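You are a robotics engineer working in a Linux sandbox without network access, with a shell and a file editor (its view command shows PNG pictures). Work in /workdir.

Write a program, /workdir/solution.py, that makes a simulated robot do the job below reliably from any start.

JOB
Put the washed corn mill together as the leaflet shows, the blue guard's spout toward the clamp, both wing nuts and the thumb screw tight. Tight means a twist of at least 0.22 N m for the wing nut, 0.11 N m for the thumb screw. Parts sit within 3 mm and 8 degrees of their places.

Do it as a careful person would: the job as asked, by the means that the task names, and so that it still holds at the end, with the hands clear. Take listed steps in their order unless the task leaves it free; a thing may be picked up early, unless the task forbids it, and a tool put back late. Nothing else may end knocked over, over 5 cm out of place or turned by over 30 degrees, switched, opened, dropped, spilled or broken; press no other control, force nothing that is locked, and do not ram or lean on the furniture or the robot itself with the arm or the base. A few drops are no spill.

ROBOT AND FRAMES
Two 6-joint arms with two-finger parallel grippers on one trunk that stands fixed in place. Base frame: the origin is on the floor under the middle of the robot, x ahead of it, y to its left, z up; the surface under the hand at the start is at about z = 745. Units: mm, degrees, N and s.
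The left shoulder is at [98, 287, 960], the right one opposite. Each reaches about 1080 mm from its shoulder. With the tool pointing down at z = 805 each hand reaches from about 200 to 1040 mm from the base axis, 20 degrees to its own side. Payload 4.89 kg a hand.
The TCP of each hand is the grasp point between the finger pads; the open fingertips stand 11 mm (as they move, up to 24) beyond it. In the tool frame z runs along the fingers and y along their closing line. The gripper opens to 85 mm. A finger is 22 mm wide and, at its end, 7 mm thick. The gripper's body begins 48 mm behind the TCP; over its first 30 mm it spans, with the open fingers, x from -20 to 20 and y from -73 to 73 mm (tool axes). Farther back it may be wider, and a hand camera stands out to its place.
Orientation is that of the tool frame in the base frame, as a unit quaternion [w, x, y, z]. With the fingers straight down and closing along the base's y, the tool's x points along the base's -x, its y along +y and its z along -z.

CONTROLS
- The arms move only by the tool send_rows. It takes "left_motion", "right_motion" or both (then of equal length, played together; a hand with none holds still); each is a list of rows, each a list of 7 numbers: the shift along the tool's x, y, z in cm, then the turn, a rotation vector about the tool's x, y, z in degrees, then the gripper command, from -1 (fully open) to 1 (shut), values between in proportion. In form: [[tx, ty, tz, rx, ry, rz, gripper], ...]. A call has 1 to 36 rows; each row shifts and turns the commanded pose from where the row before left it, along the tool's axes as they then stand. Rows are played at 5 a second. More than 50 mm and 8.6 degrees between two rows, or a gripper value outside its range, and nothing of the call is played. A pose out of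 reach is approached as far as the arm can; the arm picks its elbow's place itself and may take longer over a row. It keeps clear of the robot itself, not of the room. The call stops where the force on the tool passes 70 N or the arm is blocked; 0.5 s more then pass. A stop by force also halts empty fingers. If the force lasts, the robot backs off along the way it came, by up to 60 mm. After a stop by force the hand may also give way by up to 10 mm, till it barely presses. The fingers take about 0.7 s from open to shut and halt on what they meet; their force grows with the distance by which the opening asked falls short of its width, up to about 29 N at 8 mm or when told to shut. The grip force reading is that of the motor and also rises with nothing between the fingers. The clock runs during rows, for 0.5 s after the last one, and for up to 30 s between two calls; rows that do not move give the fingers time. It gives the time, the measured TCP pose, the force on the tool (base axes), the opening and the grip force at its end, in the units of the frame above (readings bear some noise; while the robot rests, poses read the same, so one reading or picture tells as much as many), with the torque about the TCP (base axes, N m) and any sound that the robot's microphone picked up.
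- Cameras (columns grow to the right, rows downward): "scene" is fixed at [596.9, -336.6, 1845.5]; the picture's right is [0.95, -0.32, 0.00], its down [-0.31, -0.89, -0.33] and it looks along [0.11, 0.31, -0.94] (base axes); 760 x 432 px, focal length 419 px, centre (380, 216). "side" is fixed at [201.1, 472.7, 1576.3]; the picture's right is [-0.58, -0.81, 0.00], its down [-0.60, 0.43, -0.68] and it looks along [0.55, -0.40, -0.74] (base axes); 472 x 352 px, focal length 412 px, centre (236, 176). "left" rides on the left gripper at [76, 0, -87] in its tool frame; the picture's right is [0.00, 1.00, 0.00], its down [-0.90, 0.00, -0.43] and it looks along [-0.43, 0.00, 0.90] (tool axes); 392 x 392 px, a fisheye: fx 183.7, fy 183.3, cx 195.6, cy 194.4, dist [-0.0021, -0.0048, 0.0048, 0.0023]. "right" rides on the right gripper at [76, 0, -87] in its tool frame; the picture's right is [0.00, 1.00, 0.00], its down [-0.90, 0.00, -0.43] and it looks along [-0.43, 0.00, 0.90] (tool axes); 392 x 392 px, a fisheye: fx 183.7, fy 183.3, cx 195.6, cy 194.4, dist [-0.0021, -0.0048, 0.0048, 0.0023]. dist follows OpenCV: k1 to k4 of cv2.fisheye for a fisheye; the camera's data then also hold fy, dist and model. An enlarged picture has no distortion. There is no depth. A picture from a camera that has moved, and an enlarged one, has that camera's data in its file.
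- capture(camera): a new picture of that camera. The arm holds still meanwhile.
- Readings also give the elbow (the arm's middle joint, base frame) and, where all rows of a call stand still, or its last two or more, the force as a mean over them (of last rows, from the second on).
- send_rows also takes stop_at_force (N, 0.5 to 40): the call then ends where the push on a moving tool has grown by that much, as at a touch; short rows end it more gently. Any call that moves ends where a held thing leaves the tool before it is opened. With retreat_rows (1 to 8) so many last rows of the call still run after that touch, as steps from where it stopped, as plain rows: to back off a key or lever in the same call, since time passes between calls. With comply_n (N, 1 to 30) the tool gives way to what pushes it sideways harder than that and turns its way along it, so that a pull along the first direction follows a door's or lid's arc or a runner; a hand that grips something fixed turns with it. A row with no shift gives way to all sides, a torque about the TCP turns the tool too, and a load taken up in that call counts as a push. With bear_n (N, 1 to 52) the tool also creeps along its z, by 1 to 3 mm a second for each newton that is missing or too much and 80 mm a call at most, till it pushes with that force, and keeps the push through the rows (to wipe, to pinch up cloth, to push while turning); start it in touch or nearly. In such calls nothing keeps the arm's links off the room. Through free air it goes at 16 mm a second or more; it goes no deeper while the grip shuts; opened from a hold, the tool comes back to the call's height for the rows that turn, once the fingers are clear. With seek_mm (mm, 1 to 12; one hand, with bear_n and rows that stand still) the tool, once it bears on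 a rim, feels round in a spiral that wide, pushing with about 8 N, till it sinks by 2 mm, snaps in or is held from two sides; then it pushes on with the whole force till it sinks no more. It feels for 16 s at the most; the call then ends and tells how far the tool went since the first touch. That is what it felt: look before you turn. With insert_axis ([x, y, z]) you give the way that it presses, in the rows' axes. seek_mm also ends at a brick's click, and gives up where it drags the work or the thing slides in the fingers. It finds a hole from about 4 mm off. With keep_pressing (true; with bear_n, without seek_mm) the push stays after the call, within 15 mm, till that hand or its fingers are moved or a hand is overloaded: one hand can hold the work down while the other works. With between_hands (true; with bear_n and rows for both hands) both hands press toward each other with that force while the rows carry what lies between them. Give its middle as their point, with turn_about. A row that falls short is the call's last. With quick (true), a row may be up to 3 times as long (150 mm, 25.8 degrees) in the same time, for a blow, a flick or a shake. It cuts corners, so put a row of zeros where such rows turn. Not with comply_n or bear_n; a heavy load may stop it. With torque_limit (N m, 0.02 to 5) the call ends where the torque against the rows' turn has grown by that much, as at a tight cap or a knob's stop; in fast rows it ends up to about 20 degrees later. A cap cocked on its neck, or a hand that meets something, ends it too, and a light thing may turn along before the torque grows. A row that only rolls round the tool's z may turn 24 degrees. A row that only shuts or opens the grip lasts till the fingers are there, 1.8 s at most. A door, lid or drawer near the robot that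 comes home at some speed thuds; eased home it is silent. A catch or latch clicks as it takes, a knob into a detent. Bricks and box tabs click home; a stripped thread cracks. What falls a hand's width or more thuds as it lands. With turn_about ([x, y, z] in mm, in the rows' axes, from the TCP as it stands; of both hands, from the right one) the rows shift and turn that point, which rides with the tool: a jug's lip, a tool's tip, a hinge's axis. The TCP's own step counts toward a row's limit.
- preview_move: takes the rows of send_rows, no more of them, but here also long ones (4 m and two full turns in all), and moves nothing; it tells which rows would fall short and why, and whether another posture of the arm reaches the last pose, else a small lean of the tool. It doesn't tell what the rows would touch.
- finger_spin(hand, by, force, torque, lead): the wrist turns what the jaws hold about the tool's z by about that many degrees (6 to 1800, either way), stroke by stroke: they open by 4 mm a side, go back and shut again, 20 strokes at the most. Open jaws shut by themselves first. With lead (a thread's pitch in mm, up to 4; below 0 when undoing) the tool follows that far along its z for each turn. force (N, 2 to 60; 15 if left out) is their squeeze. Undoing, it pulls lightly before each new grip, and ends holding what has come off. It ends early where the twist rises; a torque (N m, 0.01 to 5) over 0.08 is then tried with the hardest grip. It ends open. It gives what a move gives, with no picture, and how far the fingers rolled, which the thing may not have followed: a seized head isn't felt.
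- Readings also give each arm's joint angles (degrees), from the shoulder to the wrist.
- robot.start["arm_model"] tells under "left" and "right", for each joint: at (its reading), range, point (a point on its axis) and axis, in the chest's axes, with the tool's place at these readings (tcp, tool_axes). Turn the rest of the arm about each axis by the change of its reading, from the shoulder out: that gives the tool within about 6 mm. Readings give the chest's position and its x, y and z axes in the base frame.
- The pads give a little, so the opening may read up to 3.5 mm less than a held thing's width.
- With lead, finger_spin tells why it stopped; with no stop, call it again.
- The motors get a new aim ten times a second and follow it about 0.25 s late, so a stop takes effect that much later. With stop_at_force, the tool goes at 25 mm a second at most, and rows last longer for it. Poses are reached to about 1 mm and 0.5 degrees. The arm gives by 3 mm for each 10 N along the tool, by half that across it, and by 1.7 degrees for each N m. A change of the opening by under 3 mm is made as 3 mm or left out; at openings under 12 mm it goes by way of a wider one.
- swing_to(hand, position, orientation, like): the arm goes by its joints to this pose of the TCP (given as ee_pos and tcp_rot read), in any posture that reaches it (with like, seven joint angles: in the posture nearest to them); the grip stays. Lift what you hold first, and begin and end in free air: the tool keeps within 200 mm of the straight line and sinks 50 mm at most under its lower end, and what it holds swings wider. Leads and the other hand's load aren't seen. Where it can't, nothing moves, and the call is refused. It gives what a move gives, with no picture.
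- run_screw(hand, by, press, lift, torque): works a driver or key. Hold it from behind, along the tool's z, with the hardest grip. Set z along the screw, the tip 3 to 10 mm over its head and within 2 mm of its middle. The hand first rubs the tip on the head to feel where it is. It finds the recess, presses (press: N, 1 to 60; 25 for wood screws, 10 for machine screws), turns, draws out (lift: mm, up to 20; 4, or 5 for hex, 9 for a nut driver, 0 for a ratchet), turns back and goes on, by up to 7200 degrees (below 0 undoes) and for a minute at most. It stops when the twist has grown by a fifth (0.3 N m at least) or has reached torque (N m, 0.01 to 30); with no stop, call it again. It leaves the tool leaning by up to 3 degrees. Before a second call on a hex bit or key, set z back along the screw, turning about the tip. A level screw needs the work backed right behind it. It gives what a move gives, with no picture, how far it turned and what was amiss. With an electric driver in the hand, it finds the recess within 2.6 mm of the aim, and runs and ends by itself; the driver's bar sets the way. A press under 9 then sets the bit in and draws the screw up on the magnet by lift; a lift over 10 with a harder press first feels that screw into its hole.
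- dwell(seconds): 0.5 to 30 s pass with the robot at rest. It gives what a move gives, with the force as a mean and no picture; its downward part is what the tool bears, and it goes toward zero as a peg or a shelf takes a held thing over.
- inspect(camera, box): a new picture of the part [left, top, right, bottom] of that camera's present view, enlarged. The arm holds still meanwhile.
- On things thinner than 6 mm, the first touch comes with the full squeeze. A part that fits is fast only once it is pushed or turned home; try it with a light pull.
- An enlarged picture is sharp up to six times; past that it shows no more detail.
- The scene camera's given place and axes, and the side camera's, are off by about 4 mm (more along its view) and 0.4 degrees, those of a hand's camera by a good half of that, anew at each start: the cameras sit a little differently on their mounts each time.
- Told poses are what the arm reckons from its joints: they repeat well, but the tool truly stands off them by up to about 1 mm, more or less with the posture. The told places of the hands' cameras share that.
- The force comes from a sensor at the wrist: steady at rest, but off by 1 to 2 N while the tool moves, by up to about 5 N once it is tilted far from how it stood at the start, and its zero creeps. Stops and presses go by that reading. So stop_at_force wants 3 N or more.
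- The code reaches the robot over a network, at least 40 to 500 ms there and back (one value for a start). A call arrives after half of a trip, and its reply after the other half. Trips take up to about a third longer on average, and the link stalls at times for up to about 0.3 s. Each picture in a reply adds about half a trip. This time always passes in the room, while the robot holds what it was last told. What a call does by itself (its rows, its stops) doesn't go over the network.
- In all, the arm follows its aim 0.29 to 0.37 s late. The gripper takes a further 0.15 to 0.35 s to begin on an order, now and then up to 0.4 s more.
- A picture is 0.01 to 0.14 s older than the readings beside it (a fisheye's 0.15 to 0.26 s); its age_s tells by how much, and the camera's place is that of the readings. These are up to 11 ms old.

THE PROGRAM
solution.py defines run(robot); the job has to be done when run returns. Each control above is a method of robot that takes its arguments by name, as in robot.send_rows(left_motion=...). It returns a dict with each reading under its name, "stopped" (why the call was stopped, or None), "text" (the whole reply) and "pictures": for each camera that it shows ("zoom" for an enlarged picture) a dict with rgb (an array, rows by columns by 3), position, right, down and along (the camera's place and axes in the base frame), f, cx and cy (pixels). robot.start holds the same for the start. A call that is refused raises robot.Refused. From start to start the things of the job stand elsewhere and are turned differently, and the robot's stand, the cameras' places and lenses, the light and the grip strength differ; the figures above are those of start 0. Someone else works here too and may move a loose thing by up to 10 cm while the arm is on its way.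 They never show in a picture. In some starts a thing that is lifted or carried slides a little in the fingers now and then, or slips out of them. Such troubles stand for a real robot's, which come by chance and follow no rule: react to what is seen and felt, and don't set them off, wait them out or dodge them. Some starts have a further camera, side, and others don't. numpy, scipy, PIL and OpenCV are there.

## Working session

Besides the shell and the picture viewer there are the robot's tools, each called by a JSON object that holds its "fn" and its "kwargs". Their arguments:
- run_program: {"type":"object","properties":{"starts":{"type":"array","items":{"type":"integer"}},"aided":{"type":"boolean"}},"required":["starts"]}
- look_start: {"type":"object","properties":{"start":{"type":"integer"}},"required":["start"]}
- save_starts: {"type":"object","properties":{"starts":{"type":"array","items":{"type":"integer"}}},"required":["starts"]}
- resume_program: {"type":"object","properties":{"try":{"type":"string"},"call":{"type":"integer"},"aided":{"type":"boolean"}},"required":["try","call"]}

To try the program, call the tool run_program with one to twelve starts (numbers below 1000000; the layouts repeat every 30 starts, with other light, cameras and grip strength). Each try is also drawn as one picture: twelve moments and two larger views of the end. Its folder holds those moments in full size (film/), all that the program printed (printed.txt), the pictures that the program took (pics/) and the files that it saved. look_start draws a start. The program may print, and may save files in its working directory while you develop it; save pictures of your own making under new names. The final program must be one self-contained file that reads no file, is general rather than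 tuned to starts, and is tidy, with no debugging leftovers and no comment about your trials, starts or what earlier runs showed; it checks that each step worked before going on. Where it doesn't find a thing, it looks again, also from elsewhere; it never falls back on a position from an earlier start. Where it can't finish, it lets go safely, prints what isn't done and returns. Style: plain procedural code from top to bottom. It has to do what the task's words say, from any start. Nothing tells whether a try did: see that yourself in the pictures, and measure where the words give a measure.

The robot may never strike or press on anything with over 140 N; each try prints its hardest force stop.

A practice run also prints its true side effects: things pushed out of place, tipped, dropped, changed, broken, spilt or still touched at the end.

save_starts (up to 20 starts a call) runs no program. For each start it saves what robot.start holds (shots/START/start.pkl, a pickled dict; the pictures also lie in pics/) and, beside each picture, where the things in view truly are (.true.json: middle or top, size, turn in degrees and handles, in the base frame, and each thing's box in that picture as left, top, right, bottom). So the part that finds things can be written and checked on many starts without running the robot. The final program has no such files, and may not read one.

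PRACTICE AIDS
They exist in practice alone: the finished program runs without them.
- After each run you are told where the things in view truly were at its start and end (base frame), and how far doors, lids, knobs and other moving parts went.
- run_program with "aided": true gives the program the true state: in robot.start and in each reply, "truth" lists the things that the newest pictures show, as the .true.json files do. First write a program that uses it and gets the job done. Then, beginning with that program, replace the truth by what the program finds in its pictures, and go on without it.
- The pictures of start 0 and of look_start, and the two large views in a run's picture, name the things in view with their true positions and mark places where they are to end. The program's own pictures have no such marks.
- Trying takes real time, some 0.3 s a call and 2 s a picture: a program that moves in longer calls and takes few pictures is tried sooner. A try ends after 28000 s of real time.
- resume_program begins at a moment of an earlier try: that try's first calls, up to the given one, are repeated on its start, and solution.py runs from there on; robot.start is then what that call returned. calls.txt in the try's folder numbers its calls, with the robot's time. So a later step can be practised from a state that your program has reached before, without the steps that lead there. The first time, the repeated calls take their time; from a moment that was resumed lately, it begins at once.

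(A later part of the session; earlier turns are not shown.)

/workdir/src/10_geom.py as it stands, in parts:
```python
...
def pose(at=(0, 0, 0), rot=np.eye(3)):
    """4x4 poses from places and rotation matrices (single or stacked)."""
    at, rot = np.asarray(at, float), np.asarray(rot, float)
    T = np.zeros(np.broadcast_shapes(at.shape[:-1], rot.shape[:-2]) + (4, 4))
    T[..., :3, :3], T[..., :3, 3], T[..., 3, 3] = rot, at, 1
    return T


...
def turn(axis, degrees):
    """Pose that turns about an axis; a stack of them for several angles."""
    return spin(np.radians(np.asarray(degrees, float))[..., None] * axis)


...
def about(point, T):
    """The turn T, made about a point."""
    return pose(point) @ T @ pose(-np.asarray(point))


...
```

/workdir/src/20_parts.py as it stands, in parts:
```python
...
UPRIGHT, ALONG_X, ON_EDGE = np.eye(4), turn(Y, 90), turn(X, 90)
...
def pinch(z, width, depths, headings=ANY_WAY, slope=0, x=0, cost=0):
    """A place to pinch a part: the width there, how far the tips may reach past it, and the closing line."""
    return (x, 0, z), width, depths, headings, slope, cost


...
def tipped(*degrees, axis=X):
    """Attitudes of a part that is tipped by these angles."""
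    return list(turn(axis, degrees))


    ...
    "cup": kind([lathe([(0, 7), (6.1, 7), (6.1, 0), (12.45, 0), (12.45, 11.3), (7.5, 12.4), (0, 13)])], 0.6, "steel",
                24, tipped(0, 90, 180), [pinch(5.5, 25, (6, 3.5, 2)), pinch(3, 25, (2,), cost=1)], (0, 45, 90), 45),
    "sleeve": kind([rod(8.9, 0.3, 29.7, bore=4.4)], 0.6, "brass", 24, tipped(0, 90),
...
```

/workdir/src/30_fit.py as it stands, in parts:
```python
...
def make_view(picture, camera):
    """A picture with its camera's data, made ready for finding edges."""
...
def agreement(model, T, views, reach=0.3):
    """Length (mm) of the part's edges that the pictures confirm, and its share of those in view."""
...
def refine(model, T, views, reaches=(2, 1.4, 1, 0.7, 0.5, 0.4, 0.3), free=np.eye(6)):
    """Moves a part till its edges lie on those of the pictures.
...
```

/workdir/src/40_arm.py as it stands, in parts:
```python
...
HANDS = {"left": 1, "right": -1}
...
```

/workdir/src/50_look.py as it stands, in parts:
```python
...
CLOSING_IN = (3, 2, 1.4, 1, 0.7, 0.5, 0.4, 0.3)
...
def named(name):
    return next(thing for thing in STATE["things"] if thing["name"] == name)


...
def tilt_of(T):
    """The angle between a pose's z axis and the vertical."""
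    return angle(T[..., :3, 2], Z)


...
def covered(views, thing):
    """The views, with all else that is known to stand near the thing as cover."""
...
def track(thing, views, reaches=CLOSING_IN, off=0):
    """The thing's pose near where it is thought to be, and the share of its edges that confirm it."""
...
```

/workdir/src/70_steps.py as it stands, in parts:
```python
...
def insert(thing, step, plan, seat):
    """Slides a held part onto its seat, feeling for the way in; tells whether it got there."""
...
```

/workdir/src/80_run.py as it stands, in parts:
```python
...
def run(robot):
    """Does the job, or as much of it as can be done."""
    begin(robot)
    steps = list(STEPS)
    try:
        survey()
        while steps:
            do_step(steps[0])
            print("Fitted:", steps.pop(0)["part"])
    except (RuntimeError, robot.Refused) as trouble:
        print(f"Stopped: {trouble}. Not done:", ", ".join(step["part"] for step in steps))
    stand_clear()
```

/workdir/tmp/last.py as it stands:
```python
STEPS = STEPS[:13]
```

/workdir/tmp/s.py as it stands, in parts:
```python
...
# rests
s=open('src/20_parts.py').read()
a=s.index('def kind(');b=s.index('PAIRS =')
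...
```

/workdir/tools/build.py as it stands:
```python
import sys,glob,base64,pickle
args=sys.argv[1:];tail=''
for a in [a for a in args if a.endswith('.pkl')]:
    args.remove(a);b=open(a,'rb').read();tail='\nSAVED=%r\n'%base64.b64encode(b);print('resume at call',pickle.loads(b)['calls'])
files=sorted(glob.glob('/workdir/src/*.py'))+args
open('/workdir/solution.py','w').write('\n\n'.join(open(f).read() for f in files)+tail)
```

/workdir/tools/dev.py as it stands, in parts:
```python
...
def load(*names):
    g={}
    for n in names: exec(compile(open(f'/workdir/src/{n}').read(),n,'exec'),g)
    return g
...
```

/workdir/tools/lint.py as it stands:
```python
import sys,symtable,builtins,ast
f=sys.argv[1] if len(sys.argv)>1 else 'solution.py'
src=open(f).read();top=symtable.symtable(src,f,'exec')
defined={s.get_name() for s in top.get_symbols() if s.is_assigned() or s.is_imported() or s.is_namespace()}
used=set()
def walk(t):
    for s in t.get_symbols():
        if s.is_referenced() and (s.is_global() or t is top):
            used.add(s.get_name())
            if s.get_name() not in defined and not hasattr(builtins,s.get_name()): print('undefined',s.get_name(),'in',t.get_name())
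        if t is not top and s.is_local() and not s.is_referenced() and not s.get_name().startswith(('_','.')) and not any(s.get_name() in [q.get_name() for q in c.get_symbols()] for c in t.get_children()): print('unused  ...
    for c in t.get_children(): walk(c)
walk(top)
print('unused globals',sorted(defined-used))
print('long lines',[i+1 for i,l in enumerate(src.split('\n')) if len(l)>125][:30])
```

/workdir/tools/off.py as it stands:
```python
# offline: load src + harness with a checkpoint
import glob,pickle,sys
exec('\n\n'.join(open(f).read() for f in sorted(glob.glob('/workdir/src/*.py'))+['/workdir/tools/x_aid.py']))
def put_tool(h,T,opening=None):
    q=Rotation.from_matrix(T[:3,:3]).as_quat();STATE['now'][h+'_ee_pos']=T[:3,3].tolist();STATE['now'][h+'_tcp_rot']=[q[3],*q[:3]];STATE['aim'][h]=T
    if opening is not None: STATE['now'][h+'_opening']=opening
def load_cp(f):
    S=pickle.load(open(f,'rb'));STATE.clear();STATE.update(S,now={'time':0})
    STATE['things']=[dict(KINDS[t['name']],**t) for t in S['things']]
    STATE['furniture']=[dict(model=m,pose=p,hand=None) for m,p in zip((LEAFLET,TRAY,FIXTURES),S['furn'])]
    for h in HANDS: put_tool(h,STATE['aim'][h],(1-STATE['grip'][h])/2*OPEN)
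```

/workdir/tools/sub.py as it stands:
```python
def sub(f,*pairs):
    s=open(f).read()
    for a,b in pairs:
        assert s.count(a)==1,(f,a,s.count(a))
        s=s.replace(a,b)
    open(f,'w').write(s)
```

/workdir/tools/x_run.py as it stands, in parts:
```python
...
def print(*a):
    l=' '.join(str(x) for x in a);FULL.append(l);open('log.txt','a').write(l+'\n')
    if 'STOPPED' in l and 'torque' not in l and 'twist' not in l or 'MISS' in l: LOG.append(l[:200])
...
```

```bash
cd /workdir; cat runs/043_start32/pics/003_zoom.json; echo; sed -n 285,300p runs/043_start32/calls.txt | cut -c1-200; ls runs | tr '\n' ' '; cat src/40_arm*
```

```text
{"position": [560.4, 259.6, 1274.8], "right": [0.3987, 0.9155, -0.0525], "down": [0.5554, -0.1955, 0.8082], "along": [0.7297, -0.3514, -0.5866], "f": 177.3, "cx": 198.6, "cy": 290.9, "age_s": 0.249}
285 529.6 s send_rows
286 529.7 s inspect
287 532.1 s send_rows
288 532.2 s inspect
289 535.7 s send_rows
290 538.9 s send_rows
291 539.1 s inspect
292 540.6 s send_rows
293 540.8 s inspect
294 542.7 s send_rows
295 544.2 s send_rows
296 544.4 s inspect
297 545.5 s send_rows
298 547.3 s send_rows
299 549.3 s send_rows
300 549.5 s inspect
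002_start0 003_start0 004_start0 005_start16 005_start2 005_start5 006_start16 006_start9 007_start16 008_start16 009_start16 010_start16 011_start16 012_start16 013_start16 014_start6 015_start6 016_start0 016_start1 016_start10 016_start2 016_start3 016_start4 016_start5 016_start7 016_start8 016_start9 017_start11 017_start13 017_start17 017_start19 017_start3 018_start16 019_start16 020_start12 020_start9 021_start9 022_start9 023_start9 024_start9 025_start9 026_start9 027_start9 028_start9 029_start9 030_start9 031_start9 032_start9 033_start9 034_start3 034_start9 035_start0 035_start1 035_start2 035_start4 036_start10 036_start11 036_start13 036_start15 036_start17 036_start19 036_start2 036_start4 036_start5 036_start6 036_start7 036_start8 037_start2 037_start4 037_start5 037_start6 037_start7 038_start10 038_start2 038_start6 038_start7 038_start8 038_start9 039_start11 039_start12 039_start13 039_start14 039_start15 039_start16 040_start0 040_start1 040_start17 040_start18 040_start19 040_start3 041_start17 042_start17 043_start30 043_start31 043_start32 043_start33 043_start34 043_start35 # ---------------------------------------------------------------- the arms

HANDS = {"left": 1, "right": -1}
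DOWN = pose(rot=np.diag([-1.0, 1.0, -1.0]))
UPPER_ARM, FOREARM, SIDE_STEP, WRIST_LINK, TOOL_LENGTH = 425, 392, 134, 100, 242
OPEN, SHUT = 85.2, 0.6


def shoulder(hand):
    return np.array([60.0, 420 * HANDS[hand], 960])


def nearer_hand(point):
    return "left" if point[1] > 0 else "right"


def joints(hand, T):
    """Pan, lift, elbow, and the tool's pitch, lean and roll (degrees) for tool poses."""
    wrist = T[..., :3, 3] - TOOL_LENGTH * T[..., :3, 2] - shoulder(hand)
    out = np.sqrt(np.maximum(wrist[..., 0] ** 2 + wrist[..., 1] ** 2 - SIDE_STEP ** 2, 1))
    pan = np.arctan2(wrist[..., 1], wrist[..., 0]) + HANDS[hand] * np.arctan2(SIDE_STEP, out)
    M = spin(-pan[..., None] * Z) @ T @ DOWN
    pitch = np.arctan2(M[..., 0, 2], M[..., 2, 2])
    r, z = out - WRIST_LINK * np.cos(pitch), wrist[..., 2] + WRIST_LINK * np.sin(pitch)
    elbow = np.arccos(np.clip((r * r + z * z - UPPER_ARM ** 2 - FOREARM ** 2) / (2 * UPPER_ARM * FOREARM), -1, 1))
    lift = np.arctan2(r, z) - np.arctan2(FOREARM * np.sin(elbow), UPPER_ARM + FOREARM * np.cos(elbow))
    lean, roll = -np.arcsin(np.clip(M[..., 1, 2], -1, 1)), np.arctan2(M[..., 1, 0], M[..., 1, 1])
    return np.degrees(np.stack([pan, lift, elbow, pitch, lean, roll], -1))


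def slack(hand, T):
    """Degrees left to the nearest joint limit or singular posture; below 0 a pose is out of reach."""
    _, lift, elbow, pitch, lean, roll = np.moveaxis(joints(hand, T), -1, 0)
    return np.min([elbow - 15, 150 - elbow, 166 - abs(roll), 68 - abs(lean), lift + elbow - pitch + 55,
                   255 - lift - elbow + pitch], 0)


def arm_at(hand, q):
    """Tool pose for joint angles, and points along the forearm and wrist."""
    pan, (lift, elbow, pitch) = turn(Z, q[0]), np.radians(q[1:4])
    upper = UPPER_ARM * np.array([np.sin(lift), 0, np.cos(lift)])
    fore = FOREARM * np.array([np.sin(lift + elbow), 0, np.cos(lift + elbow)])
    inner = upper + fore - HANDS[hand] * SIDE_STEP * Y
    wrist = inner + WRIST_LINK * np.array([np.cos(pitch), 0, -np.sin(pitch)])
    links = shoulder(hand) + carry(pan, [upper + fore / 3, upper + fore * 2 / 3, upper + fore, inner, wrist])
    return pose(links[-1]) @ pan @ turn(Y, q[3]) @ turn(X, q[4]) @ turn(Z, q[5]) @ DOWN @ shift(z=TOOL_LENGTH), links


def tool_of(hand):
    """The measured pose of a hand's tool."""
    w, x, y, z = STATE["now"][hand + "_tcp_rot"]
    return pose(STATE["now"][hand + "_ee_pos"], Rotation.from_quat([x, y, z, w]).as_matrix())


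def opening_of(hand):
    return STATE["now"][hand + "_opening"]


def finger_tip(width):
    """How far the finger tips stand beyond the TCP at an opening."""
    return np.sqrt(57.15 ** 2 - (width / 2 - 5) ** 2) - 32.85


# ---------------------------------------------------------------- keeping clear of things


def hand_boxes(width):
    """The half of the gripper with y > 0, in the tool frame: x, y and z ranges, and a safety margin."""
    y, tip = width / 2, finger_tip(width)
    return np.array([(-11, 11, y, y + 7, tip - 38, tip, 0), (-7.5, 7.5, y + 7, y + 13, tip - 46, tip - 7, 0.5),
                     (-19.5, 19.5, y / 2 + 3, y + 13, -60, tip - 39, 1), (-13.5, 13.5, y, y + 31, -70, tip - 43, 2),
                     (-20, 20, 0, 42, -100, -48, 1), (-14, 14, 0, 67, -105, -62, 3),
                     (-54, 38, 0, 15, -125, -82, 4), (-38, 38, 0, 38, -TOOL_LENGTH, -99, 4),
                     (38, 99, 0, 15, -127, -82, 5)], float)


def floor_under(points):
    """Height of the mat, or else of the table, under points."""
    local = carry(inv(STATE["bench"]), points)
    on_mat = np.all(np.abs(local[..., :2]) < MAT_HALF + 1, -1)
    return STATE["bench"][2, 3] - MAT_THICK * ~on_mat


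def placed(thing, density):
    """Points on a thing's surface where it now is; density is "hull" or "rough"."""
    return carry(thing["pose"], thing["model"][density])


def obstacles(skip=(), near=None):
    """Points on all that stands on the bench, set closely round the place near."""
    things = [t for t in STATE["furniture"] + STATE["things"]
              if t["pose"] is not None and not t["hand"] and not any(t is s for s in skip)]
    points = [placed(t, "rough") for t in things]
    if near is not None:
        fine = np.concatenate([placed(t, "hull") for t in things])
        points.append(fine[np.linalg.norm(fine - near, axis=1) < 48])
    return np.concatenate(points)


def headroom(T, width):
    """Least height (mm) of the hand over the bench."""
    boxes = hand_boxes(width)
    corners = np.where(np.indices((2, 2, 2)).reshape(3, 8, 1).T, boxes[:, None, 1:6:2], boxes[:, None, 0:6:2])
    corners = carry(T, np.concatenate([corners, corners * [1, -1, 1]], 1))
    return np.min(corners[..., 2] - floor_under(corners) - boxes[:, 6:])


def clearance(hand, T, width, points):
    """Least gap (mm), up to 20, between the points and the hand or its wrist."""
    boxes = hand_boxes(width)
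    low, high, margin = boxes[:, 0:6:2], boxes[:, 1:6:2], boxes[:, 6]
    links = arm_at(hand, joints(hand, T))[1]
    gaps = [np.min(links[:, 2] - floor_under(links)) - 70, cdist(links, points).min() - 70]
    local = (points - T[:3, 3]) @ T[:3, :3]
    local = local[np.einsum("ij,ij->i", local, local) < 290 ** 2].T.copy()
    local[1] = np.abs(local[1])
    local = local[:, np.all((local > low.min(0)[:, None] - 25) & (local < high.max(0)[:, None] + 25), 0)]
    for a, b, m in zip(low[..., None], high[..., None], margin):
        gaps.append(np.maximum(a - local, local - b).max(0).min(initial=25) - m)
    return min(gaps)


def room(hand, T, points):
    """Least gap to bench and points of the hand as it now is, with what it holds, at a pose."""
    gap, thing = min(headroom(T, opening_of(hand)), clearance(hand, T, opening_of(hand), points)), held_by(hand)
    if thing is None:
        return gap
    load = carry(T @ thing["grip"], thing["model"]["rough"])
    near = points[np.all((points > load.min(0) - 25) & (points < load.max(0) + 25), 1)]
    return min(gap, np.min(load[:, 2] - floor_under(load)), cdist(load, near).min(initial=25) - 3)


def held_by(hand):
    return next((t for t in STATE["things"] if t["hand"] == hand), None)


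# ---------------------------------------------------------------- moving


def note(reply):
    """Keeps a reply's readings. What is held rides with its hand; what slipped out lies somewhere below."""
    STATE["now"] = reply
    for thing in STATE["things"]:
        if thing["hand"]:
            thing["pose"] = tool_of(thing["hand"]) @ thing["grip"]
            if opening_of(thing["hand"]) < SHUT:
                lose(thing)
    return reply


def lose(thing):
    """Notes that a thing has slipped out of the fingers."""
    points = placed(thing, "rough")
    thing.update(hand=None, pose=shift(z=np.max(floor_under(points) - points[:, 2])) @ thing["pose"])


def play(hand, poses, **options):
    """Runs the commanded pose through poses, one row each; tells whether it got to the end."""
    for k in range(0, len(poses), 36):
        way = np.array([STATE["aim"][hand], *poses[k:k + 36]])
        steps = inv(way[:-1]) @ way[1:]
        rows = np.c_[steps[:, :3, 3] / 10, np.degrees(rotvec(steps)), np.full(len(steps), STATE["grip"][hand])]
        reply = note(STATE["robot"].send_rows(**{hand + "_motion": rows.round(5).tolist()}, **options))
        STATE["aim"][hand] = tool_of(hand) if reply["stopped"] else way[-1]
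        if reply["stopped"]:
            rest(hand, 3)
            return False
    return True


def trim(hand):
    """In free air, draws the reckoned commanded pose toward the measured one, whose joints stick a little."""
    aim, tool = STATE["aim"][hand], tool_of(hand)
    off = tool[:3, 3] - aim[:3, 3]
    share = 0.3 if np.linalg.norm(off) < 1.2 else 0.9
    STATE["aim"][hand] = pose(share * off) @ aim @ spin(0.6 * rotvec(inv(aim) @ tool))


def rest(hand, rows=2, **options):
    """Holds a hand still for some rows, in which its fingers take up their command."""
    return note(STATE["robot"].send_rows(**{hand + "_motion": [[0] * 6 + [STATE["grip"][hand]]] * rows}, **options))


def set_fingers(hand, width):
    grip = float(np.clip(1 - width / OPEN * 2, -1, 1))
    if grip != STATE["grip"][hand]:
        STATE["grip"][hand] = grip
        rest(hand, 1)


def straight(A, B, step=45.0):
    """Poses on the straight way from A to B, no more than a row apart."""
    way, turning = B[:3, 3] - A[:3, 3], rotvec(inv(A) @ B)
    n = int(max(np.linalg.norm(way) / step, np.degrees(np.linalg.norm(turning)) / 8)) + 1
    share = np.arange(1, n + 1)[:, None] / n
    return list(pose(share * way) @ A @ spin(share * turning))


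def by_joints(hand, A, B):
    """Poses on the way from A to B that turns all joints evenly, no more than a row apart."""
    a, b = joints(hand, A), joints(hand, B)
    fine = np.array([arm_at(hand, a + (b - a) * s)[0] for s in np.linspace(0, 1, 13)])
    steps = inv(fine[:-1]) @ fine[1:]
    shifts, turns = np.linalg.norm(steps[:, :3, 3], axis=1), np.degrees(np.linalg.norm(rotvec(steps), axis=1))
    n = int(12 * max(shifts.max() / 45, turns.max() / 8)) + 1
    return [arm_at(hand, a + (b - a) * k / n)[0] for k in range(1, n + 1)]


def glide(hand, goal, step=45.0, **options):
    """Moves the tool straight to a goal; tells whether it got there."""
    return np.allclose(STATE["aim"][hand], goal) or play(hand, straight(STATE["aim"][hand], goal, step), **options)


def raised(hand, T, height):
    """The pose lifted to a height, and drawn toward the shoulder as far as its reach needs."""
    T = shift(z=max(height - T[2, 3], 0)) @ T
    inward = unit((shoulder(hand) - T[:3, 3]) * [1, 1, 0])
    tries = pose(np.arange(0, 300, 10)[:, None] * inward) @ T
    return tries[np.argmax(slack(hand, tries) > 0)]


def route(hand, goal):
    """The lowest clear way to a goal, or None: up, across and down, with a step aside at the ends if need be."""
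    start, points = STATE["aim"][hand], obstacles()
    ends = [(T[:3, 3], room(hand, T, points)) for T in (start, goal)]

    def clear(way, margin):
        checks = [T for A, B in zip(way, way[1:]) for T in straight(A, B, 15)]
        needs = (min(margin, *[gap - 2.5 + 0.05 * np.linalg.norm(T[:3, 3] - at) for at, gap in ends]) for T in checks)
        return (slack(hand, np.array(checks)).min() > -3
                and all(room(hand, T, points) > needed for T, needed in zip(checks, needs)))

    def climb(end, height, margin):
        steps = [0 * X, *[size * side for size in (30, 70) for side in turn(Z, range(0, 360, 45))[:, :3, 0]]]
        ways = ([end, T, raised(hand, T, height)] for T in pose(steps) @ end)
        return next((way for way in ways if clear(way, margin)), None)

    for margin, rise in product((10, 3, 0.5), (0, 30, 60, 100, 150, 200, 260, 330, 420)):
        up, down = (climb(end, min(start[2, 3], goal[2, 3]) + rise, margin) for end in (start, goal))
        across = up and down and [up[-1], *by_joints(hand, up[-1], down[-1])]
        if across and clear(across, margin):
            way = up + across + down[::-1]
            legs = [(A, B) for A, B in zip(way, way[1:]) if not np.allclose(A, B, atol=0.01)]
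            return [T for A, B in legs for T in straight(A, B)] or [goal]
    return None


def travel(hand, goal):
    """Takes the hand to a goal by a clear way, with the other hand out of the way."""
    park("right" if hand == "left" else "left")
    way = route(hand, goal)
    STATE["parked"].discard(hand)
    if way is None or not play(hand, way + [goal]):
        return False
    trim(hand)
    return True


def open_if_empty(hand):
    """Opens an empty hand, higher up if the fingers have no room where it is."""
    aim = STATE["aim"][hand]
    if held_by(hand) is None and STATE["grip"][hand] > -1:
        if min(headroom(aim, OPEN), clearance(hand, aim, OPEN, obstacles())) < 3:
            travel(hand, raised(hand, aim, aim[2, 3] + 60))
        set_fingers(hand, OPEN)


def park(hand):
    """Takes a hand off the bench, to its own side."""
    if hand not in STATE["parked"]:
        way = route(hand, pose((480, 560 * HANDS[hand], 1020)) @ DOWN)
        if way is not None and play(hand, way):
            STATE["parked"].add(hand)
```

```bash
cd /workdir; cat > tools/relook.py <<'EOF'
# offline: gather the views of each "locate" event of a run
import re,json,glob,sys
exec(open('/workdir/tools/off.py').read())
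def events(run,name):
    calls=[l.split() for l in open(run+'/calls.txt') if re.match(r'\d+ ',l)]
    ins=[(int(c[0]),float(c[1])) for c in calls if c[3]=='inspect']
    cp='survey'
    for l in open(run+'/log.txt'):
        m=re.match(r'CHECKPOINT (\S+)',l)
        if m: cp=m.group(1)
        m=re.match(r'\s*([\d.]+) locate\s+'+name+r' \[(.*?)\] yaw (\S+) tilt (\S+).*share (\S+) (\d)',l)
        if m and m.group(6)=='2':
            t=float(m.group(1));k=[n for n,tt in ins if tt<t+0.9][-2:]
            load_cp(run+'/cp_%s.pkl'%cp);V=[]
            for n in k:
                j=json.load(open(run+'/pics/%03d_zoom.json'%n));j['rgb']=cv2.imread(run+'/pics/%03d_zoom.png'%n)[...,::-1].copy()
                V.append(j)
            p=np.array(m.group(2).split(),float)
            yield t,p,float(m.group(3)),float(m.group(4)),float(m.group(5)),V,cp
def as_views(V,p,model,T):
    best=None
    for h in HANDS:
        vs=[dict(make_view(j,h),load=None,carried=np.zeros((0,3))) for j in V]
        s=agreement(model,refine(model,T,vs,CLOSING_IN[2:]),vs)[1]
        if best is None or s>best[0]: best=(s,vs)
    return best[1]
EOF
cat > tmp/c1.py <<'EOF'
exec(open('/workdir/tools/relook.py').read())
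def trace(*a): pass
for run in sorted(glob.glob('/workdir/runs/03[89]_*')+glob.glob('/workdir/runs/04[03]_*')):
    for t,p,yaw,tilt,share,V,cp in events(run,'cup'):
        if 15<tilt<165: continue
        th=named('cup');M=th['model'];T=pose(p)@turn(X,180*(tilt>90))
        vs=as_views(V,p,M,T);out=[]
        for other in (UPRIGHT,turn(X,180)):
            g=dict(th,pose=T@about(M['middle'],other),pieces=[th])
            S,sh=track(g,vs,CLOSING_IN[1:],2.5);L=agreement(M,S,covered(vs,g))[0]
            out.append('tilt %3.0f L %3.0f sh %.2f sc %3.0f'%(tilt_of(S),L,sh,L*(1-.25/max(sh,.05))))
        print(run[-12:],t,tilt,share,' | '.join(out))
EOF
./py tmp/c1.py
```

```text
Traceback (most recent call last):
  File "/workdir/tmp/c1.py", line 4, in <module>
    for t,p,yaw,tilt,share,V,cp in events(run,'cup'):
                                   ~~~~~~^^^^^^^^^^^
  File "<string>", line 16, in events
FileNotFoundError: [Errno 2] No such file or directory: '/workdir/runs/038_start10/pics/309_zoom.json'
```

```bash
cd /workdir; for r in runs/038_* runs/039_* runs/04[03]_*; do echo $r $(ls $r/pics | wc -l) $(grep -c inspect $r/calls.txt); done; ls runs/038_start10/pics | tail -5; ls runs/043_start32/pics | grep -E "^(28|29)"
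```

```text
runs/038_start10 434 212
runs/038_start2 438 214
runs/038_start6 444 217
runs/038_start7 430 210
runs/038_start8 440 215
runs/038_start9 428 209
runs/039_start11 446 218
runs/039_start12 462 226
runs/039_start13 420 205
runs/039_start14 468 229
runs/039_start15 570 280
runs/039_start16 500 245
runs/040_start0 456 223
runs/040_start1 432 211
runs/040_start17 620 305
runs/040_start18 430 210
runs/040_start19 450 220
runs/040_start3 472 231
runs/043_start30 466 228
runs/043_start31 438 214
runs/043_start32 366 178
runs/043_start33 454 222
runs/043_start34 432 211
runs/043_start35 422 206
883_zoom.png
899_zoom.json
899_zoom.png
901_zoom.json
901_zoom.png
280_zoom.json
280_zoom.png
283_zoom.json
283_zoom.png
285_zoom.json
285_zoom.png
287_zoom.json
287_zoom.png
295_zoom.json
295_zoom.png
297_zoom.json
297_zoom.png
```

```bash
cd /workdir; ./py - <<'EOF'
import sys; sys.path.insert(0,'tools')
from sub import sub
sub('tools/relook.py',("ins=[(int(c[0]),float(c[1])) for c in calls if c[3]=='inspect']","nums=sorted(int(f.split('/')[-1].split('_')[0]) for f in glob.glob(run+'/pics/*_zoom.png'))\n    ins=list(zip(nums,[float(c[1]) for c in calls if c[3]=='inspect']))"))
EOF
./py tmp/c1.py
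```

```text
/038_start10 656.1 0.0 0.7 tilt   0 L 206 sh 0.76 sc 138 | tilt 180 L 215 sh 0.55 sc 117
s/038_start2 610.8 177.8 0.68 tilt 177 L 251 sh 0.62 sc 150 | tilt   0 L 188 sh 0.66 sc 117
s/038_start6 631.9 0.0 0.79 tilt   0 L 199 sh 0.70 sc 128 | tilt 180 L 201 sh 0.50 sc 100
s/038_start7 551.8 0.0 0.65 tilt   0 L 179 sh 0.72 sc 116 | tilt 179 L 182 sh 0.48 sc  88
s/038_start9 590.8 0.0 0.82 tilt   0 L 187 sh 0.66 sc 116 | tilt 179 L 185 sh 0.47 sc  86
/039_start11 611.9 0.0 0.7 tilt   0 L 190 sh 0.75 sc 127 | tilt 179 L 194 sh 0.51 sc  99
/039_start11 637.4 0.0 0.66 tilt   0 L 212 sh 0.76 sc 142 | tilt 179 L 215 sh 0.52 sc 111
/039_start12 584.0 0.0 0.59 tilt   0 L 212 sh 0.75 sc 142 | tilt 180 L 219 sh 0.54 sc 118
/039_start13 551.0 0.0 0.78 tilt   0 L 160 sh 0.60 sc  93 | tilt 176 L 169 sh 0.42 sc  69
/039_start14 542.5 0.0 0.75 tilt   0 L 179 sh 0.66 sc 112 | tilt 178 L 193 sh 0.47 sc  91
/039_start15 656.8 0.0 0.7 tilt   0 L 177 sh 0.66 sc 110 | tilt 178 L 186 sh 0.46 sc  84
/039_start16 541.8 0.0 0.77 tilt   0 L 172 sh 0.71 sc 111 | tilt 179 L 180 sh 0.48 sc  87
s/040_start0 551.6 0.0 0.43 tilt   0 L 117 sh 0.43 sc  49 | tilt 180 L 119 sh 0.29 sc  18
s/040_start0 561.3 0.0 0.79 tilt   0 L 203 sh 0.75 sc 135 | tilt 179 L 217 sh 0.54 sc 116
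s/040_start1 519.4 0.0 0.69 tilt   0 L 216 sh 0.80 sc 148 | tilt 179 L 223 sh 0.55 sc 121
/040_start17 521.3 0.0 0.75 tilt   0 L 229 sh 0.84 sc 161 | tilt 179 L 235 sh 0.57 sc 133
/040_start18 495.3 0.0 0.68 tilt   0 L 198 sh 0.71 sc 128 | tilt 178 L 200 sh 0.50 sc  99
s/040_start3 681.0 0.0 0.59 tilt   0 L 151 sh 0.62 sc  90 | tilt 176 L 152 sh 0.41 sc  59
/043_start30 520.6 0.0 0.75 tilt   0 L 213 sh 0.78 sc 145 | tilt 179 L 216 sh 0.52 sc 112
/043_start31 561.9 0.0 0.77 tilt   0 L 206 sh 0.76 sc 138 | tilt 179 L 212 sh 0.52 sc 110
/043_start32 540.6 0.0 0.71 tilt   0 L 203 sh 0.74 sc 135 | tilt 177 L 270 sh 0.66 sc 168
/043_start32 637.7 0.0 0.65 tilt   0 L 181 sh 0.64 sc 110 | tilt 178 L 243 sh 0.60 sc 142
/043_start32 735.0 0.0 0.66 tilt   0 L 184 sh 0.68 sc 117 | tilt 178 L 246 sh 0.61 sc 146
/043_start32 833.0 0.0 0.68 tilt   0 L 190 sh 0.66 sc 118 | tilt 178 L 252 sh 0.64 sc 153
/043_start32 929.1 0.0 0.74 tilt   0 L 212 sh 0.73 sc 139 | tilt 178 L 282 sh 0.70 sc 181
/043_start32 1027.9 0.0 0.72 tilt   0 L 201 sh 0.70 sc 129 | tilt 179 L 270 sh 0.67 sc 168
/043_start33 599.9 0.0 0.69 tilt   0 L 171 sh 0.67 sc 107 | tilt 177 L 160 sh 0.44 sc  69
/043_start34 564.1 0.0 0.75 tilt   0 L 194 sh 0.74 sc 128 | tilt 180 L 194 sh 0.51 sc  99
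/043_start35 541.9 0.0 0.59 tilt   0 L 213 sh 0.78 sc 144 | tilt 179 L 215 sh 0.55 sc 116
```

```bash
cd /workdir; ./py - <<'EOF'
import sys; sys.path.insert(0,'tools')
from sub import sub
sub('src/20_parts.py',("""pinch(3, 25, (2,), cost=1)], (0, 45, 90), 45),""","""pinch(3, 25, (2,), cost=1)], (0, 45, 90), 45,
                mistakes=tipped(180)),"""))
sub('src/80_run.py',("except (RuntimeError, robot.Refused) as trouble:","except Exception as trouble:  # whatever it is, the hands have to let go safely"))
EOF
echo 'STEPS = STEPS[:7]' > tmp/last.py
./py tools/build.py tools/x_aid.py tools/x_run.py tmp/last.py runs/043_start32/cp_06.pkl; ./py tools/lint.py | grep -v "unused local"
```

```text
resume at call 289
unused globals ['begin_aided', 'get', 'run', 'txt']
long lines [1060, 2060, 2063, 2065, 2067, 2071, 2077, 2080, 2082, 2088, 2090, 2096, 2104, 2117, 2135, 2146, 2174, 2179]
```

{"fn": "resume_program", "kwargs": {"try": "043_start32", "call": 289}}

```text
start 32: the program ran to its end; ended at 642 s after 53 calls; force stops 0; side effects: none; picture: runs/044_start32/film.png
truly, at the start (base frame, mm): mill body middle [864.0, -167.0, 826.0], turned 177.0 degrees; auger middle [718.0, -208.0, 768.0], turned -17.0 degrees; ring burr middle [861.0, 235.0, 758.0], turned 134.0 degrees; hub burr middle [670.0, 320.0, 763.0], turned 173.0 degrees; meal guard middle [851.0, 74.0, 765.0], turned 12.0 degrees; thrust ring middle [868.0, -509.0, 757.0], turned 39.0 degrees; mill spring middle [784.0, -501.0, 761.0], turned 20.0 degrees; thrust cup middle [1005.0, -394.0, 751.0], turned 129.0 degrees; mill yoke middle [959.0, 258.0, 779.0], turned -18.0 degrees; spacer sleeve middle [668.0, 249.0, 769.0], turned -159.0 degrees; fibre washer middle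 [705.0, 180.0, 766.0], turned -90.0 degrees; spacer sleeve middle [796.0, 349.0, 760.0], turned -11.0 degrees; fibre washer middle [705.0, 120.0, 766.0], turned -90.0 degrees; mill hopper middle [730.0, -329.0, 796.0], turned 90.0 degrees; wing nut middle [743.0, 234.0, 764.0], turned 16.0 degrees; wing nut middle [816.0, 164.0, 764.0], turned 178.0 degrees
truly, at the end (base frame, mm): mill body middle [790.0, -85.0, 826.0], turned 135.0 degrees; auger middle [756.0, -52.0, 824.0], turned 78.0 degrees; ring burr middle [757.0, -51.0, 843.0], turned 135.0 degrees; hub burr middle [756.0, -51.0, 857.0], turned 166.0 degrees; meal guard middle [764.0, -59.0, 850.0], turned 135.0 degrees; thrust ring middle [756.0, -51.0, 870.0], turned 124.0 degrees; mill spring middle [755.0, -51.0, 880.0], turned 78.0 degrees; thrust cup middle [756.0, -51.0, 893.0], turned -28.0 degrees; mill yoke middle [959.0, 258.0, 779.0], turned -18.0 degrees; spacer sleeve middle [668.0, 249.0, 769.0], turned -159.0 degrees; fibre washer middle [705.0, 180.0, 766.0], turned -90.0 degrees; spacer sleeve middle [796.0, 349.0, 760.0], turned -11.0 degrees; fibre washer middle [705.0, 120.0, 766.0], turned -90.0 degrees; mill hopper middle [730.0, -329.0, 796.0], turned 90.0 degrees; wing nut middle [743.0, 234.0, 764.0], turned 16.0 degrees; wing nut middle [816.0, 164.0, 764.0], turned 178.0 degrees
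fitted 7 picks [1, 0, 0, 1, 1, 1, 1, 0, 0, 0, 2, 0, 0, 1, 1, 0, 0] t 642.2 calls 342 cpu 24 wall 334 in calls {'send_rows': 53, 'inspect': 8}
```

```bash
cd /workdir; ./py tools/build.py tools/x_aid.py tools/x_run.py; ./py tools/lint.py | grep -v "unused local" | cut -c1-200
```

```text
undefined SAVED in restore
unused globals ['begin_aided', 'get', 'run', 'txt']
long lines [1060, 2060, 2063, 2065, 2067, 2071, 2077, 2080, 2082, 2088, 2090, 2096, 2104, 2117, 2135, 2146, 2174]
```

{"fn": "run_program", "kwargs": {"starts": [37,38,41,45,47,49]}}

```text
start 37: the program ran to its end; ended at 1657 s after 813 calls; force stops 0; side effects: none; picture: runs/045_start37/film.png
truly, at the start (base frame, mm): mill body middle [786.0, -20.0, 826.0], turned 133.0 degrees; auger middle [691.0, -310.0, 768.0], turned -141.0 degrees; ring burr middle [785.0, 400.0, 758.0], turned -90.0 degrees; hub burr middle [785.0, 310.0, 763.0], turned -90.0 degrees; meal guard middle [830.0, 185.0, 765.0], turned 81.0 degrees; thrust ring middle [821.0, -414.0, 757.0], turned -106.0 degrees; mill spring middle [836.0, -312.0, 761.0], turned -74.0 degrees; thrust cup middle [1034.0, -293.0, 751.0], turned -175.0 degrees; mill yoke middle [968.0, 354.0, 777.0], turned 106.0 degrees; spacer sleeve middle [668.0, 338.0, 769.0], turned 168.0 degrees; fibre washer middle [705.0, 280.0, 766.0], turned -90.0 degrees; spacer sleeve middle [676.0, 391.0, 769.0], turned -83.0 degrees; fibre washer middle [705.0, 220.0, 766.0], turned -90.0 degrees; mill hopper middle [730.0, -229.0, 796.0], turned 90.0 degrees; wing nut middle [895.0, 450.0, 759.0], turned -88.0 degrees; wing nut middle [867.0, 265.0, 764.0], turned 28.0 degrees
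truly, at the end (base frame, mm): mill body middle [785.0, -20.0, 826.0], turned 133.0 degrees; auger middle [752.0, 15.0, 824.0], turned 111.0 degrees; ring burr middle [752.0, 15.0, 843.0], turned -107.0 degrees; hub burr middle [752.0, 15.0, 857.0], turned -68.0 degrees; meal guard middle [759.0, 8.0, 850.0], turned 134.0 degrees; thrust ring middle [752.0, 14.0, 870.0], turned -56.0 degrees; mill spring middle [751.0, 13.0, 880.0], turned -51.0 degrees; thrust cup middle [752.0, 15.0, 893.0], turned -151.0 degrees; mill yoke middle [752.0, 14.0, 894.0], turned 133.0 degrees; spacer sleeve middle [809.0, 68.0, 854.0], turned 133.0 degrees; fibre washer middle [695.0, -38.0, 881.0], turned -112.0 degrees; spacer sleeve middle [695.0, -39.0, 854.0], turned -119.0 degrees; fibre washer middle [809.0, 68.0, 881.0], turned -96.0 degrees; mill hopper middle [697.0, 74.0, 807.0], turned -121.0 degrees; wing nut middle [809.0, 68.0, 893.0], turned 140.0 degrees; wing nut middle [695.0, -39.0, 893.0], turned -38.0 degrees
fitted 16 picks [0, 1, 1, 1, 1, 1, 1, 2, 1, 1, 1, 1, 1, 1, 1, 1, 1] t 1656.7 calls 813 cpu 292 wall 1800 in calls {'send_rows': 1112, 'inspect': 129, 'capture': 1}

start 38: the program ran to its end; ended at 1703 s after 804 calls; force stops 0; side effects: none; picture: runs/045_start38/film.png
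truly, at the start (base frame, mm): mill body middle [813.0, -16.0, 826.0], turned 8.0 degrees; auger middle [952.0, -363.0, 769.0], turned -135.0 degrees; ring burr middle [738.0, 381.0, 758.0], turned -99.0 degrees; hub burr middle [785.0, 310.0, 763.0], turned -90.0 degrees; meal guard middle [881.0, 225.0, 765.0], turned 1.0 degrees; thrust ring middle [825.0, -414.0, 757.0], turned -22.0 degrees; mill spring middle [778.0, -358.0, 761.0], turned -154.0 degrees; thrust cup middle [658.0, -126.0, 758.0], turned -98.0 degrees; mill yoke middle [963.0, 410.0, 777.0], turned 46.0 degrees; spacer sleeve middle [670.0, 373.0, 769.0], turned 162.0 degrees; fibre washer middle [705.0, 280.0, 766.0], turned -90.0 degrees; spacer sleeve middle [804.0, 467.0, 753.0], turned 179.0 degrees; fibre washer middle [705.0, 220.0, 766.0], turned -90.0 degrees; mill hopper middle [730.0, -229.0, 796.0], turned 90.0 degrees; wing nut middle [856.0, 311.0, 764.0], turned -120.0 degrees; wing nut middle [1004.0, 257.0, 755.0], turned -102.0 degrees
truly, at the end (base frame, mm): mill body middle [749.0, 44.0, 826.0], turned -44.0 degrees; auger middle [784.0, 12.0, 824.0], turned 111.0 degrees; ring burr middle [783.0, 12.0, 843.0], turned -104.0 degrees; hub burr middle [784.0, 12.0, 857.0], turned -66.0 degrees; meal guard middle [776.0, 18.0, 850.0], turned -45.0 degrees; thrust ring middle [784.0, 13.0, 870.0], turned 35.0 degrees; mill spring middle [783.0, 12.0, 880.0], turned -143.0 degrees; thrust cup middle [784.0, 12.0, 893.0], turned -94.0 degrees; mill yoke middle [783.0, 11.0, 894.0], turned -44.0 degrees; spacer sleeve middle [838.0, 68.0, 854.0], turned 139.0 degrees; fibre washer middle [837.0, 68.0, 881.0], turned -110.0 degrees; spacer sleeve middle [729.0, -45.0,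 854.0], turned 134.0 degrees; fibre washer middle [729.0, -44.0, 881.0], turned -104.0 degrees; mill hopper middle [842.0, -45.0, 807.0], turned 60.0 degrees; wing nut middle [837.0, 67.0, 893.0], turned 143.0 degrees; wing nut middle [729.0, -45.0, 893.0], turned -140.0 degrees
fitted 16 picks [1, 1, 1, 1, 1, 1, 1, 2, 1, 1, 1, 1, 1, 1, 1, 1, 1] t 1703.2 calls 804 cpu 284 wall 1773 in calls {'send_rows': 1091, 'inspect': 132, 'capture': 1}

start 41: the program ran to its end; ended at 1647 s after 847 calls; force stops 0; side effects: none; picture: runs/045_start41/film.png
truly, at the start (base frame, mm): mill body middle [862.0, -248.0, 826.0], turned 8.0 degrees; auger middle [980.0, -543.0, 812.0], turned 22.0 degrees; ring burr middle [756.0, 217.0, 758.0], turned 174.0 degrees; hub burr middle [833.0, 135.0, 763.0], turned 101.0 degrees; meal guard middle [806.0, 19.0, 765.0], turned 70.0 degrees; thrust ring middle [783.0, -554.0, 757.0], turned -64.0 degrees; mill spring middle [921.0, -593.0, 761.0], turned -80.0 degrees; thrust cup middle [710.0, -304.0, 760.0], turned 46.0 degrees; mill yoke middle [930.0, 120.0, 779.0], turned 0.0 degrees; spacer sleeve middle [693.0, 197.0, 769.0], turned -177.0 degrees; fibre washer middle [705.0, 80.0, 766.0], turned -90.0 degrees; spacer sleeve middle [641.0, 233.0, 753.0], turned 65.0 degrees; fibre washer middle [705.0, 20.0, 766.0], turned -90.0 degrees; mill hopper middle [730.0, -429.0, 796.0], turned 90.0 degrees; wing nut middle [855.0, 250.0, 759.0], turned -72.0 degrees; wing nut middle [883.0, 31.0, 764.0], turned 121.0 degrees
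truly, at the end (base frame, mm): mill body middle [731.0, -186.0, 826.0], turned 134.0 degrees; auger middle [697.0, -152.0, 824.0], turned -168.0 degrees; ring burr middle [697.0, -151.0, 843.0], turned 134.0 degrees; hub burr middle [698.0, -152.0, 857.0], turned 99.0 degrees; meal guard middle [704.0, -158.0, 850.0], turned 135.0 degrees; thrust ring middle [698.0, -152.0, 870.0], turned -150.0 degrees; mill spring middle [698.0, -151.0, 880.0], turned -51.0 degrees; thrust cup middle [698.0, -151.0, 893.0], turned 50.0 degrees; mill yoke middle [697.0, -152.0, 894.0], turned -46.0 degrees; spacer sleeve middle [641.0, -205.0, 854.0], turned 163.0 degrees; fibre washer middle [641.0, -204.0, 881.0], turned -96.0 degrees; spacer sleeve middle [754.0, -98.0, 854.0], turned -42.0 degrees; fibre washer middle [754.0, -98.0, 881.0], turned -104.0 degrees; mill hopper middle [642.0, -92.0, 807.0], turned -5.0 degrees; wing nut middle [754.0, -97.0, 893.0], turned 124.0 degrees; wing nut middle [641.0, -205.0, 893.0], turned 112.0 degrees
fitted 16 picks [1, 1, 1, 1, 1, 1, 2, 2, 1, 1, 1, 1, 1, 1, 1, 1, 1] t 1646.8 calls 847 cpu 276 wall 1830 in calls {'send_rows': 1157, 'inspect': 132, 'capture': 1}

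start 45: the program ran to its end; ended at 1695 s after 889 calls; force stops 0; side effects: none; picture: runs/045_start45/film.png
truly, at the start (base frame, mm): mill body middle [815.0, -2.0, 826.0], turned -90.0 degrees; auger middle [890.0, -161.0, 769.0], turned -73.0 degrees; ring burr middle [785.0, 350.0, 758.0], turned -90.0 degrees; hub burr middle [785.0, 260.0, 763.0], turned -90.0 degrees; meal guard middle [795.0, 165.0, 765.0], turned 180.0 degrees; thrust ring middle [720.0, -411.0, 757.0], turned 143.0 degrees; mill spring middle [871.0, -461.0, 761.0], turned -86.0 degrees; thrust cup middle [693.0, -180.0, 760.0], turned -78.0 degrees; mill yoke middle [926.0, 305.0, 779.0], turned -9.0 degrees; spacer sleeve middle [726.0, 361.0, 769.0], turned -157.0 degrees; fibre washer middle [705.0, 230.0, 766.0], turned -90.0 degrees; spacer sleeve middle [718.0, 303.0, 769.0], turned -138.0 degrees; fibre washer middle [705.0, 170.0, 766.0], turned -90.0 degrees; mill hopper middle [730.0, -279.0, 796.0], turned 90.0 degrees; wing nut middle [840.0, 415.0, 752.0], turned 1.0 degrees; wing nut middle [955.0, 123.0, 764.0], turned 127.0 degrees
truly, at the end (base frame, mm): mill body middle [743.0, 5.0, 826.0], turned -30.0 degrees; auger middle [784.0, -19.0, 824.0], turned 13.0 degrees; ring burr middle [785.0, -19.0, 843.0], turned -91.0 degrees; hub burr middle [784.0, -19.0, 857.0], turned -79.0 degrees; meal guard middle [777.0, -13.0, 850.0], turned -30.0 degrees; thrust ring middle [784.0, -18.0, 870.0], turned 174.0 degrees; mill spring middle [785.0, -18.0, 880.0], turned -29.0 degrees; thrust cup middle [785.0, -19.0, 893.0], turned -60.0 degrees; mill yoke middle [785.0, -18.0, 894.0], turned -30.0 degrees; spacer sleeve middle [824.0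, 49.0, 854.0], turned -166.0 degrees; fibre washer middle [824.0, 49.0, 881.0], turned -110.0 degrees; spacer sleeve middle [745.0, -86.0, 854.0], turned 165.0 degrees; fibre washer middle [745.0, -86.0, 881.0], turned -94.0 degrees; mill hopper middle [854.0, -60.0, 807.0], turned 149.0 degrees; wing nut middle [824.0, 48.0, 893.0], turned -126.0 degrees; wing nut middle [745.0, -86.0, 893.0], turned 128.0 degrees
   call 450 STOPPED stopped in row 2 (left hand): the held thing left the tool; the commanded pose is now the measured one
fitted 16 picks [1, 1, 2, 2, 1, 1, 1, 1, 1, 1, 1, 1, 1, 1, 3, 1, 1] t 1694.7 calls 889 cpu 293 wall 1899 in calls {'send_rows': 1188, 'inspect': 138, 'capture': 1}

start 47: the program ran to its end; ended at 1597 s after 827 calls; force stops 0; side effects: none; picture: runs/045_start47/film.png
truly, at the start (base frame, mm): mill body middle [855.0, -204.0, 826.0], turned 110.0 degrees; auger middle [998.0, -458.0, 812.0], turned -60.0 degrees; ring burr middle [762.0, 184.0, 758.0], turned -124.0 degrees; hub burr middle [785.0, 110.0, 763.0], turned -90.0 degrees; meal guard middle [795.0, 15.0, 765.0], turned -180.0 degrees; thrust ring middle [784.0, -555.0, 757.0], turned -105.0 degrees; mill spring middle [871.0, -561.0, 761.0], turned -107.0 degrees; thrust cup middle [672.0, -249.0, 760.0], turned 138.0 degrees; mill yoke middle [999.0, 181.0, 760.0], turned -180.0 degrees; spacer sleeve middle [701.0, 222.0, 769.0], turned 169.0 degrees; fibre washer middle [705.0, 80.0, 766.0], turned -90.0 degrees; spacer sleeve middle [823.0, 227.0, 769.0], turned 115.0 degrees; fibre washer middle [705.0, 20.0, 766.0], turned -90.0 degrees; mill hopper middle [730.0, -429.0, 796.0], turned 90.0 degrees; wing nut middle [869.0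, 235.0, 764.0], turned 127.0 degrees; wing nut middle [882.0, 32.0, 764.0], turned 150.0 degrees
truly, at the end (base frame, mm): mill body middle [748.0, -167.0, 826.0], turned 135.0 degrees; auger middle [714.0, -133.0, 824.0], turned 91.0 degrees; ring burr middle [713.0, -133.0, 843.0], turned -165.0 degrees; hub burr middle [714.0, -133.0, 857.0], turned -87.0 degrees; meal guard middle [721.0, -140.0, 850.0], turned 135.0 degrees; thrust ring middle [714.0, -133.0, 870.0], turned -67.0 degrees; mill spring middle [715.0, -133.0, 880.0], turned -77.0 degrees; thrust cup middle [714.0, -133.0, 893.0], turned 123.0 degrees; mill yoke middle [713.0, -134.0, 894.0], turned -44.0 degrees; spacer sleeve middle [768.0, -78.0, 854.0], turned -145.0 degrees; fibre washer middle [768.0, -79.0, 881.0], turned -97.0 degrees; spacer sleeve middle [658.0, -189.0, 854.0], turned 70.0 degrees; fibre washer middle [659.0, -189.0, 881.0], turned -108.0 degrees; mill hopper middle [656.0, -76.0, 807.0], turned -127.0 degrees; wing nut middle [768.0, -78.0, 893.0], turned 130.0 degrees; wing nut middle [659.0, -189.0, 893.0], turned 114.0 degrees
fitted 16 picks [1, 1, 2, 1, 1, 1, 1, 1, 1, 1, 1, 1, 1, 1, 1, 1, 1] t 1597.3 calls 827 cpu 267 wall 1834 in calls {'send_rows': 1158, 'inspect': 124, 'capture': 1}

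start 49: the program ran to its end; ended at 1849 s after 994 calls; force stops 0; side effects: none; picture: runs/045_start49/film.png
truly, at the start (base frame, mm): mill body middle [843.0, -16.0, 826.0], turned 24.0 degrees; auger middle [803.0, -281.0, 768.0], turned 93.0 degrees; ring burr middle [785.0, 350.0, 758.0], turned -90.0 degrees; hub burr middle [788.0, 275.0, 763.0], turned -79.0 degrees; meal guard middle [795.0, 165.0, 765.0], turned 180.0 degrees; thrust ring middle [849.0, -453.0, 757.0], turned -177.0 degrees; mill spring middle [944.0, -413.0, 761.0], turned 23.0 degrees; thrust cup middle [971.0, -194.0, 758.0], turned -5.0 degrees; mill yoke middle [930.0, 270.0, 779.0], turned 0.0 degrees; spacer sleeve middle [643.0, 342.0, 753.0], turned 90.0 degrees; fibre washer middle [705.0, 230.0, 766.0], turned -90.0 degrees; spacer sleeve middle [716.0, 366.0, 769.0], turned 156.0 degrees; fibre washer middle [705.0, 170.0, 766.0], turned -90.0 degrees; mill hopper middle [730.0, -279.0, 796.0], turned 90.0 degrees; wing nut middle [866.0, 400.0, 759.0], turned 82.0 degrees; wing nut middle [1056.0, 216.0, 755.0], turned -97.0 degrees
truly, at the end (base frame, mm): mill body middle [742.0, 5.0, 826.0], turned -31.0 degrees; auger middle [783.0, -19.0, 824.0], turned 101.0 degrees; ring burr middle [783.0, -19.0, 843.0], turned -91.0 degrees; hub burr middle [783.0, -19.0, 857.0], turned -77.0 degrees; meal guard middle [775.0, -14.0, 850.0], turned -34.0 degrees; thrust ring middle [783.0, -20.0, 870.0], turned 158.0 degrees; mill spring middle [781.0, -20.0, 880.0], turned 39.0 degrees; thrust cup middle [783.0, -20.0, 893.0], turned 16.0 degrees; mill yoke middle [782.0, -19.0, 894.0], turned -31.0 degrees; spacer sleeve middle [823.0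, 48.0, 854.0], turned 51.0 degrees; spacer sleeve middle [742.0, -86.0, 854.0], turned 104.0 degrees; fibre washer middle [742.0, -86.0, 881.0], turned -115.0 degrees; mill hopper middle [853.0, -60.0, 807.0], turned 65.0 degrees; wing nut middle [823.0, 48.0, 893.0], turned -40.0 degrees; wing nut middle [743.0, -86.0, 893.0], turned 142.0 degrees; thumb screw middle [782.0, -19.0, 925.0], turned 79.0 degrees
   call 408 STOPPED stopped in row 4 (left hand): the held thing left the tool; the commanded pose is now the measured one
fitted 16 picks [1, 1, 1, 1, 1, 1, 1, 1, 1, 1, 1, 2, 1, 1, 4, 1, 1] t 1848.4 calls 994 cpu 290 wall 2036 in calls {'send_rows': 1315, 'inspect': 147, 'capture': 1}
```

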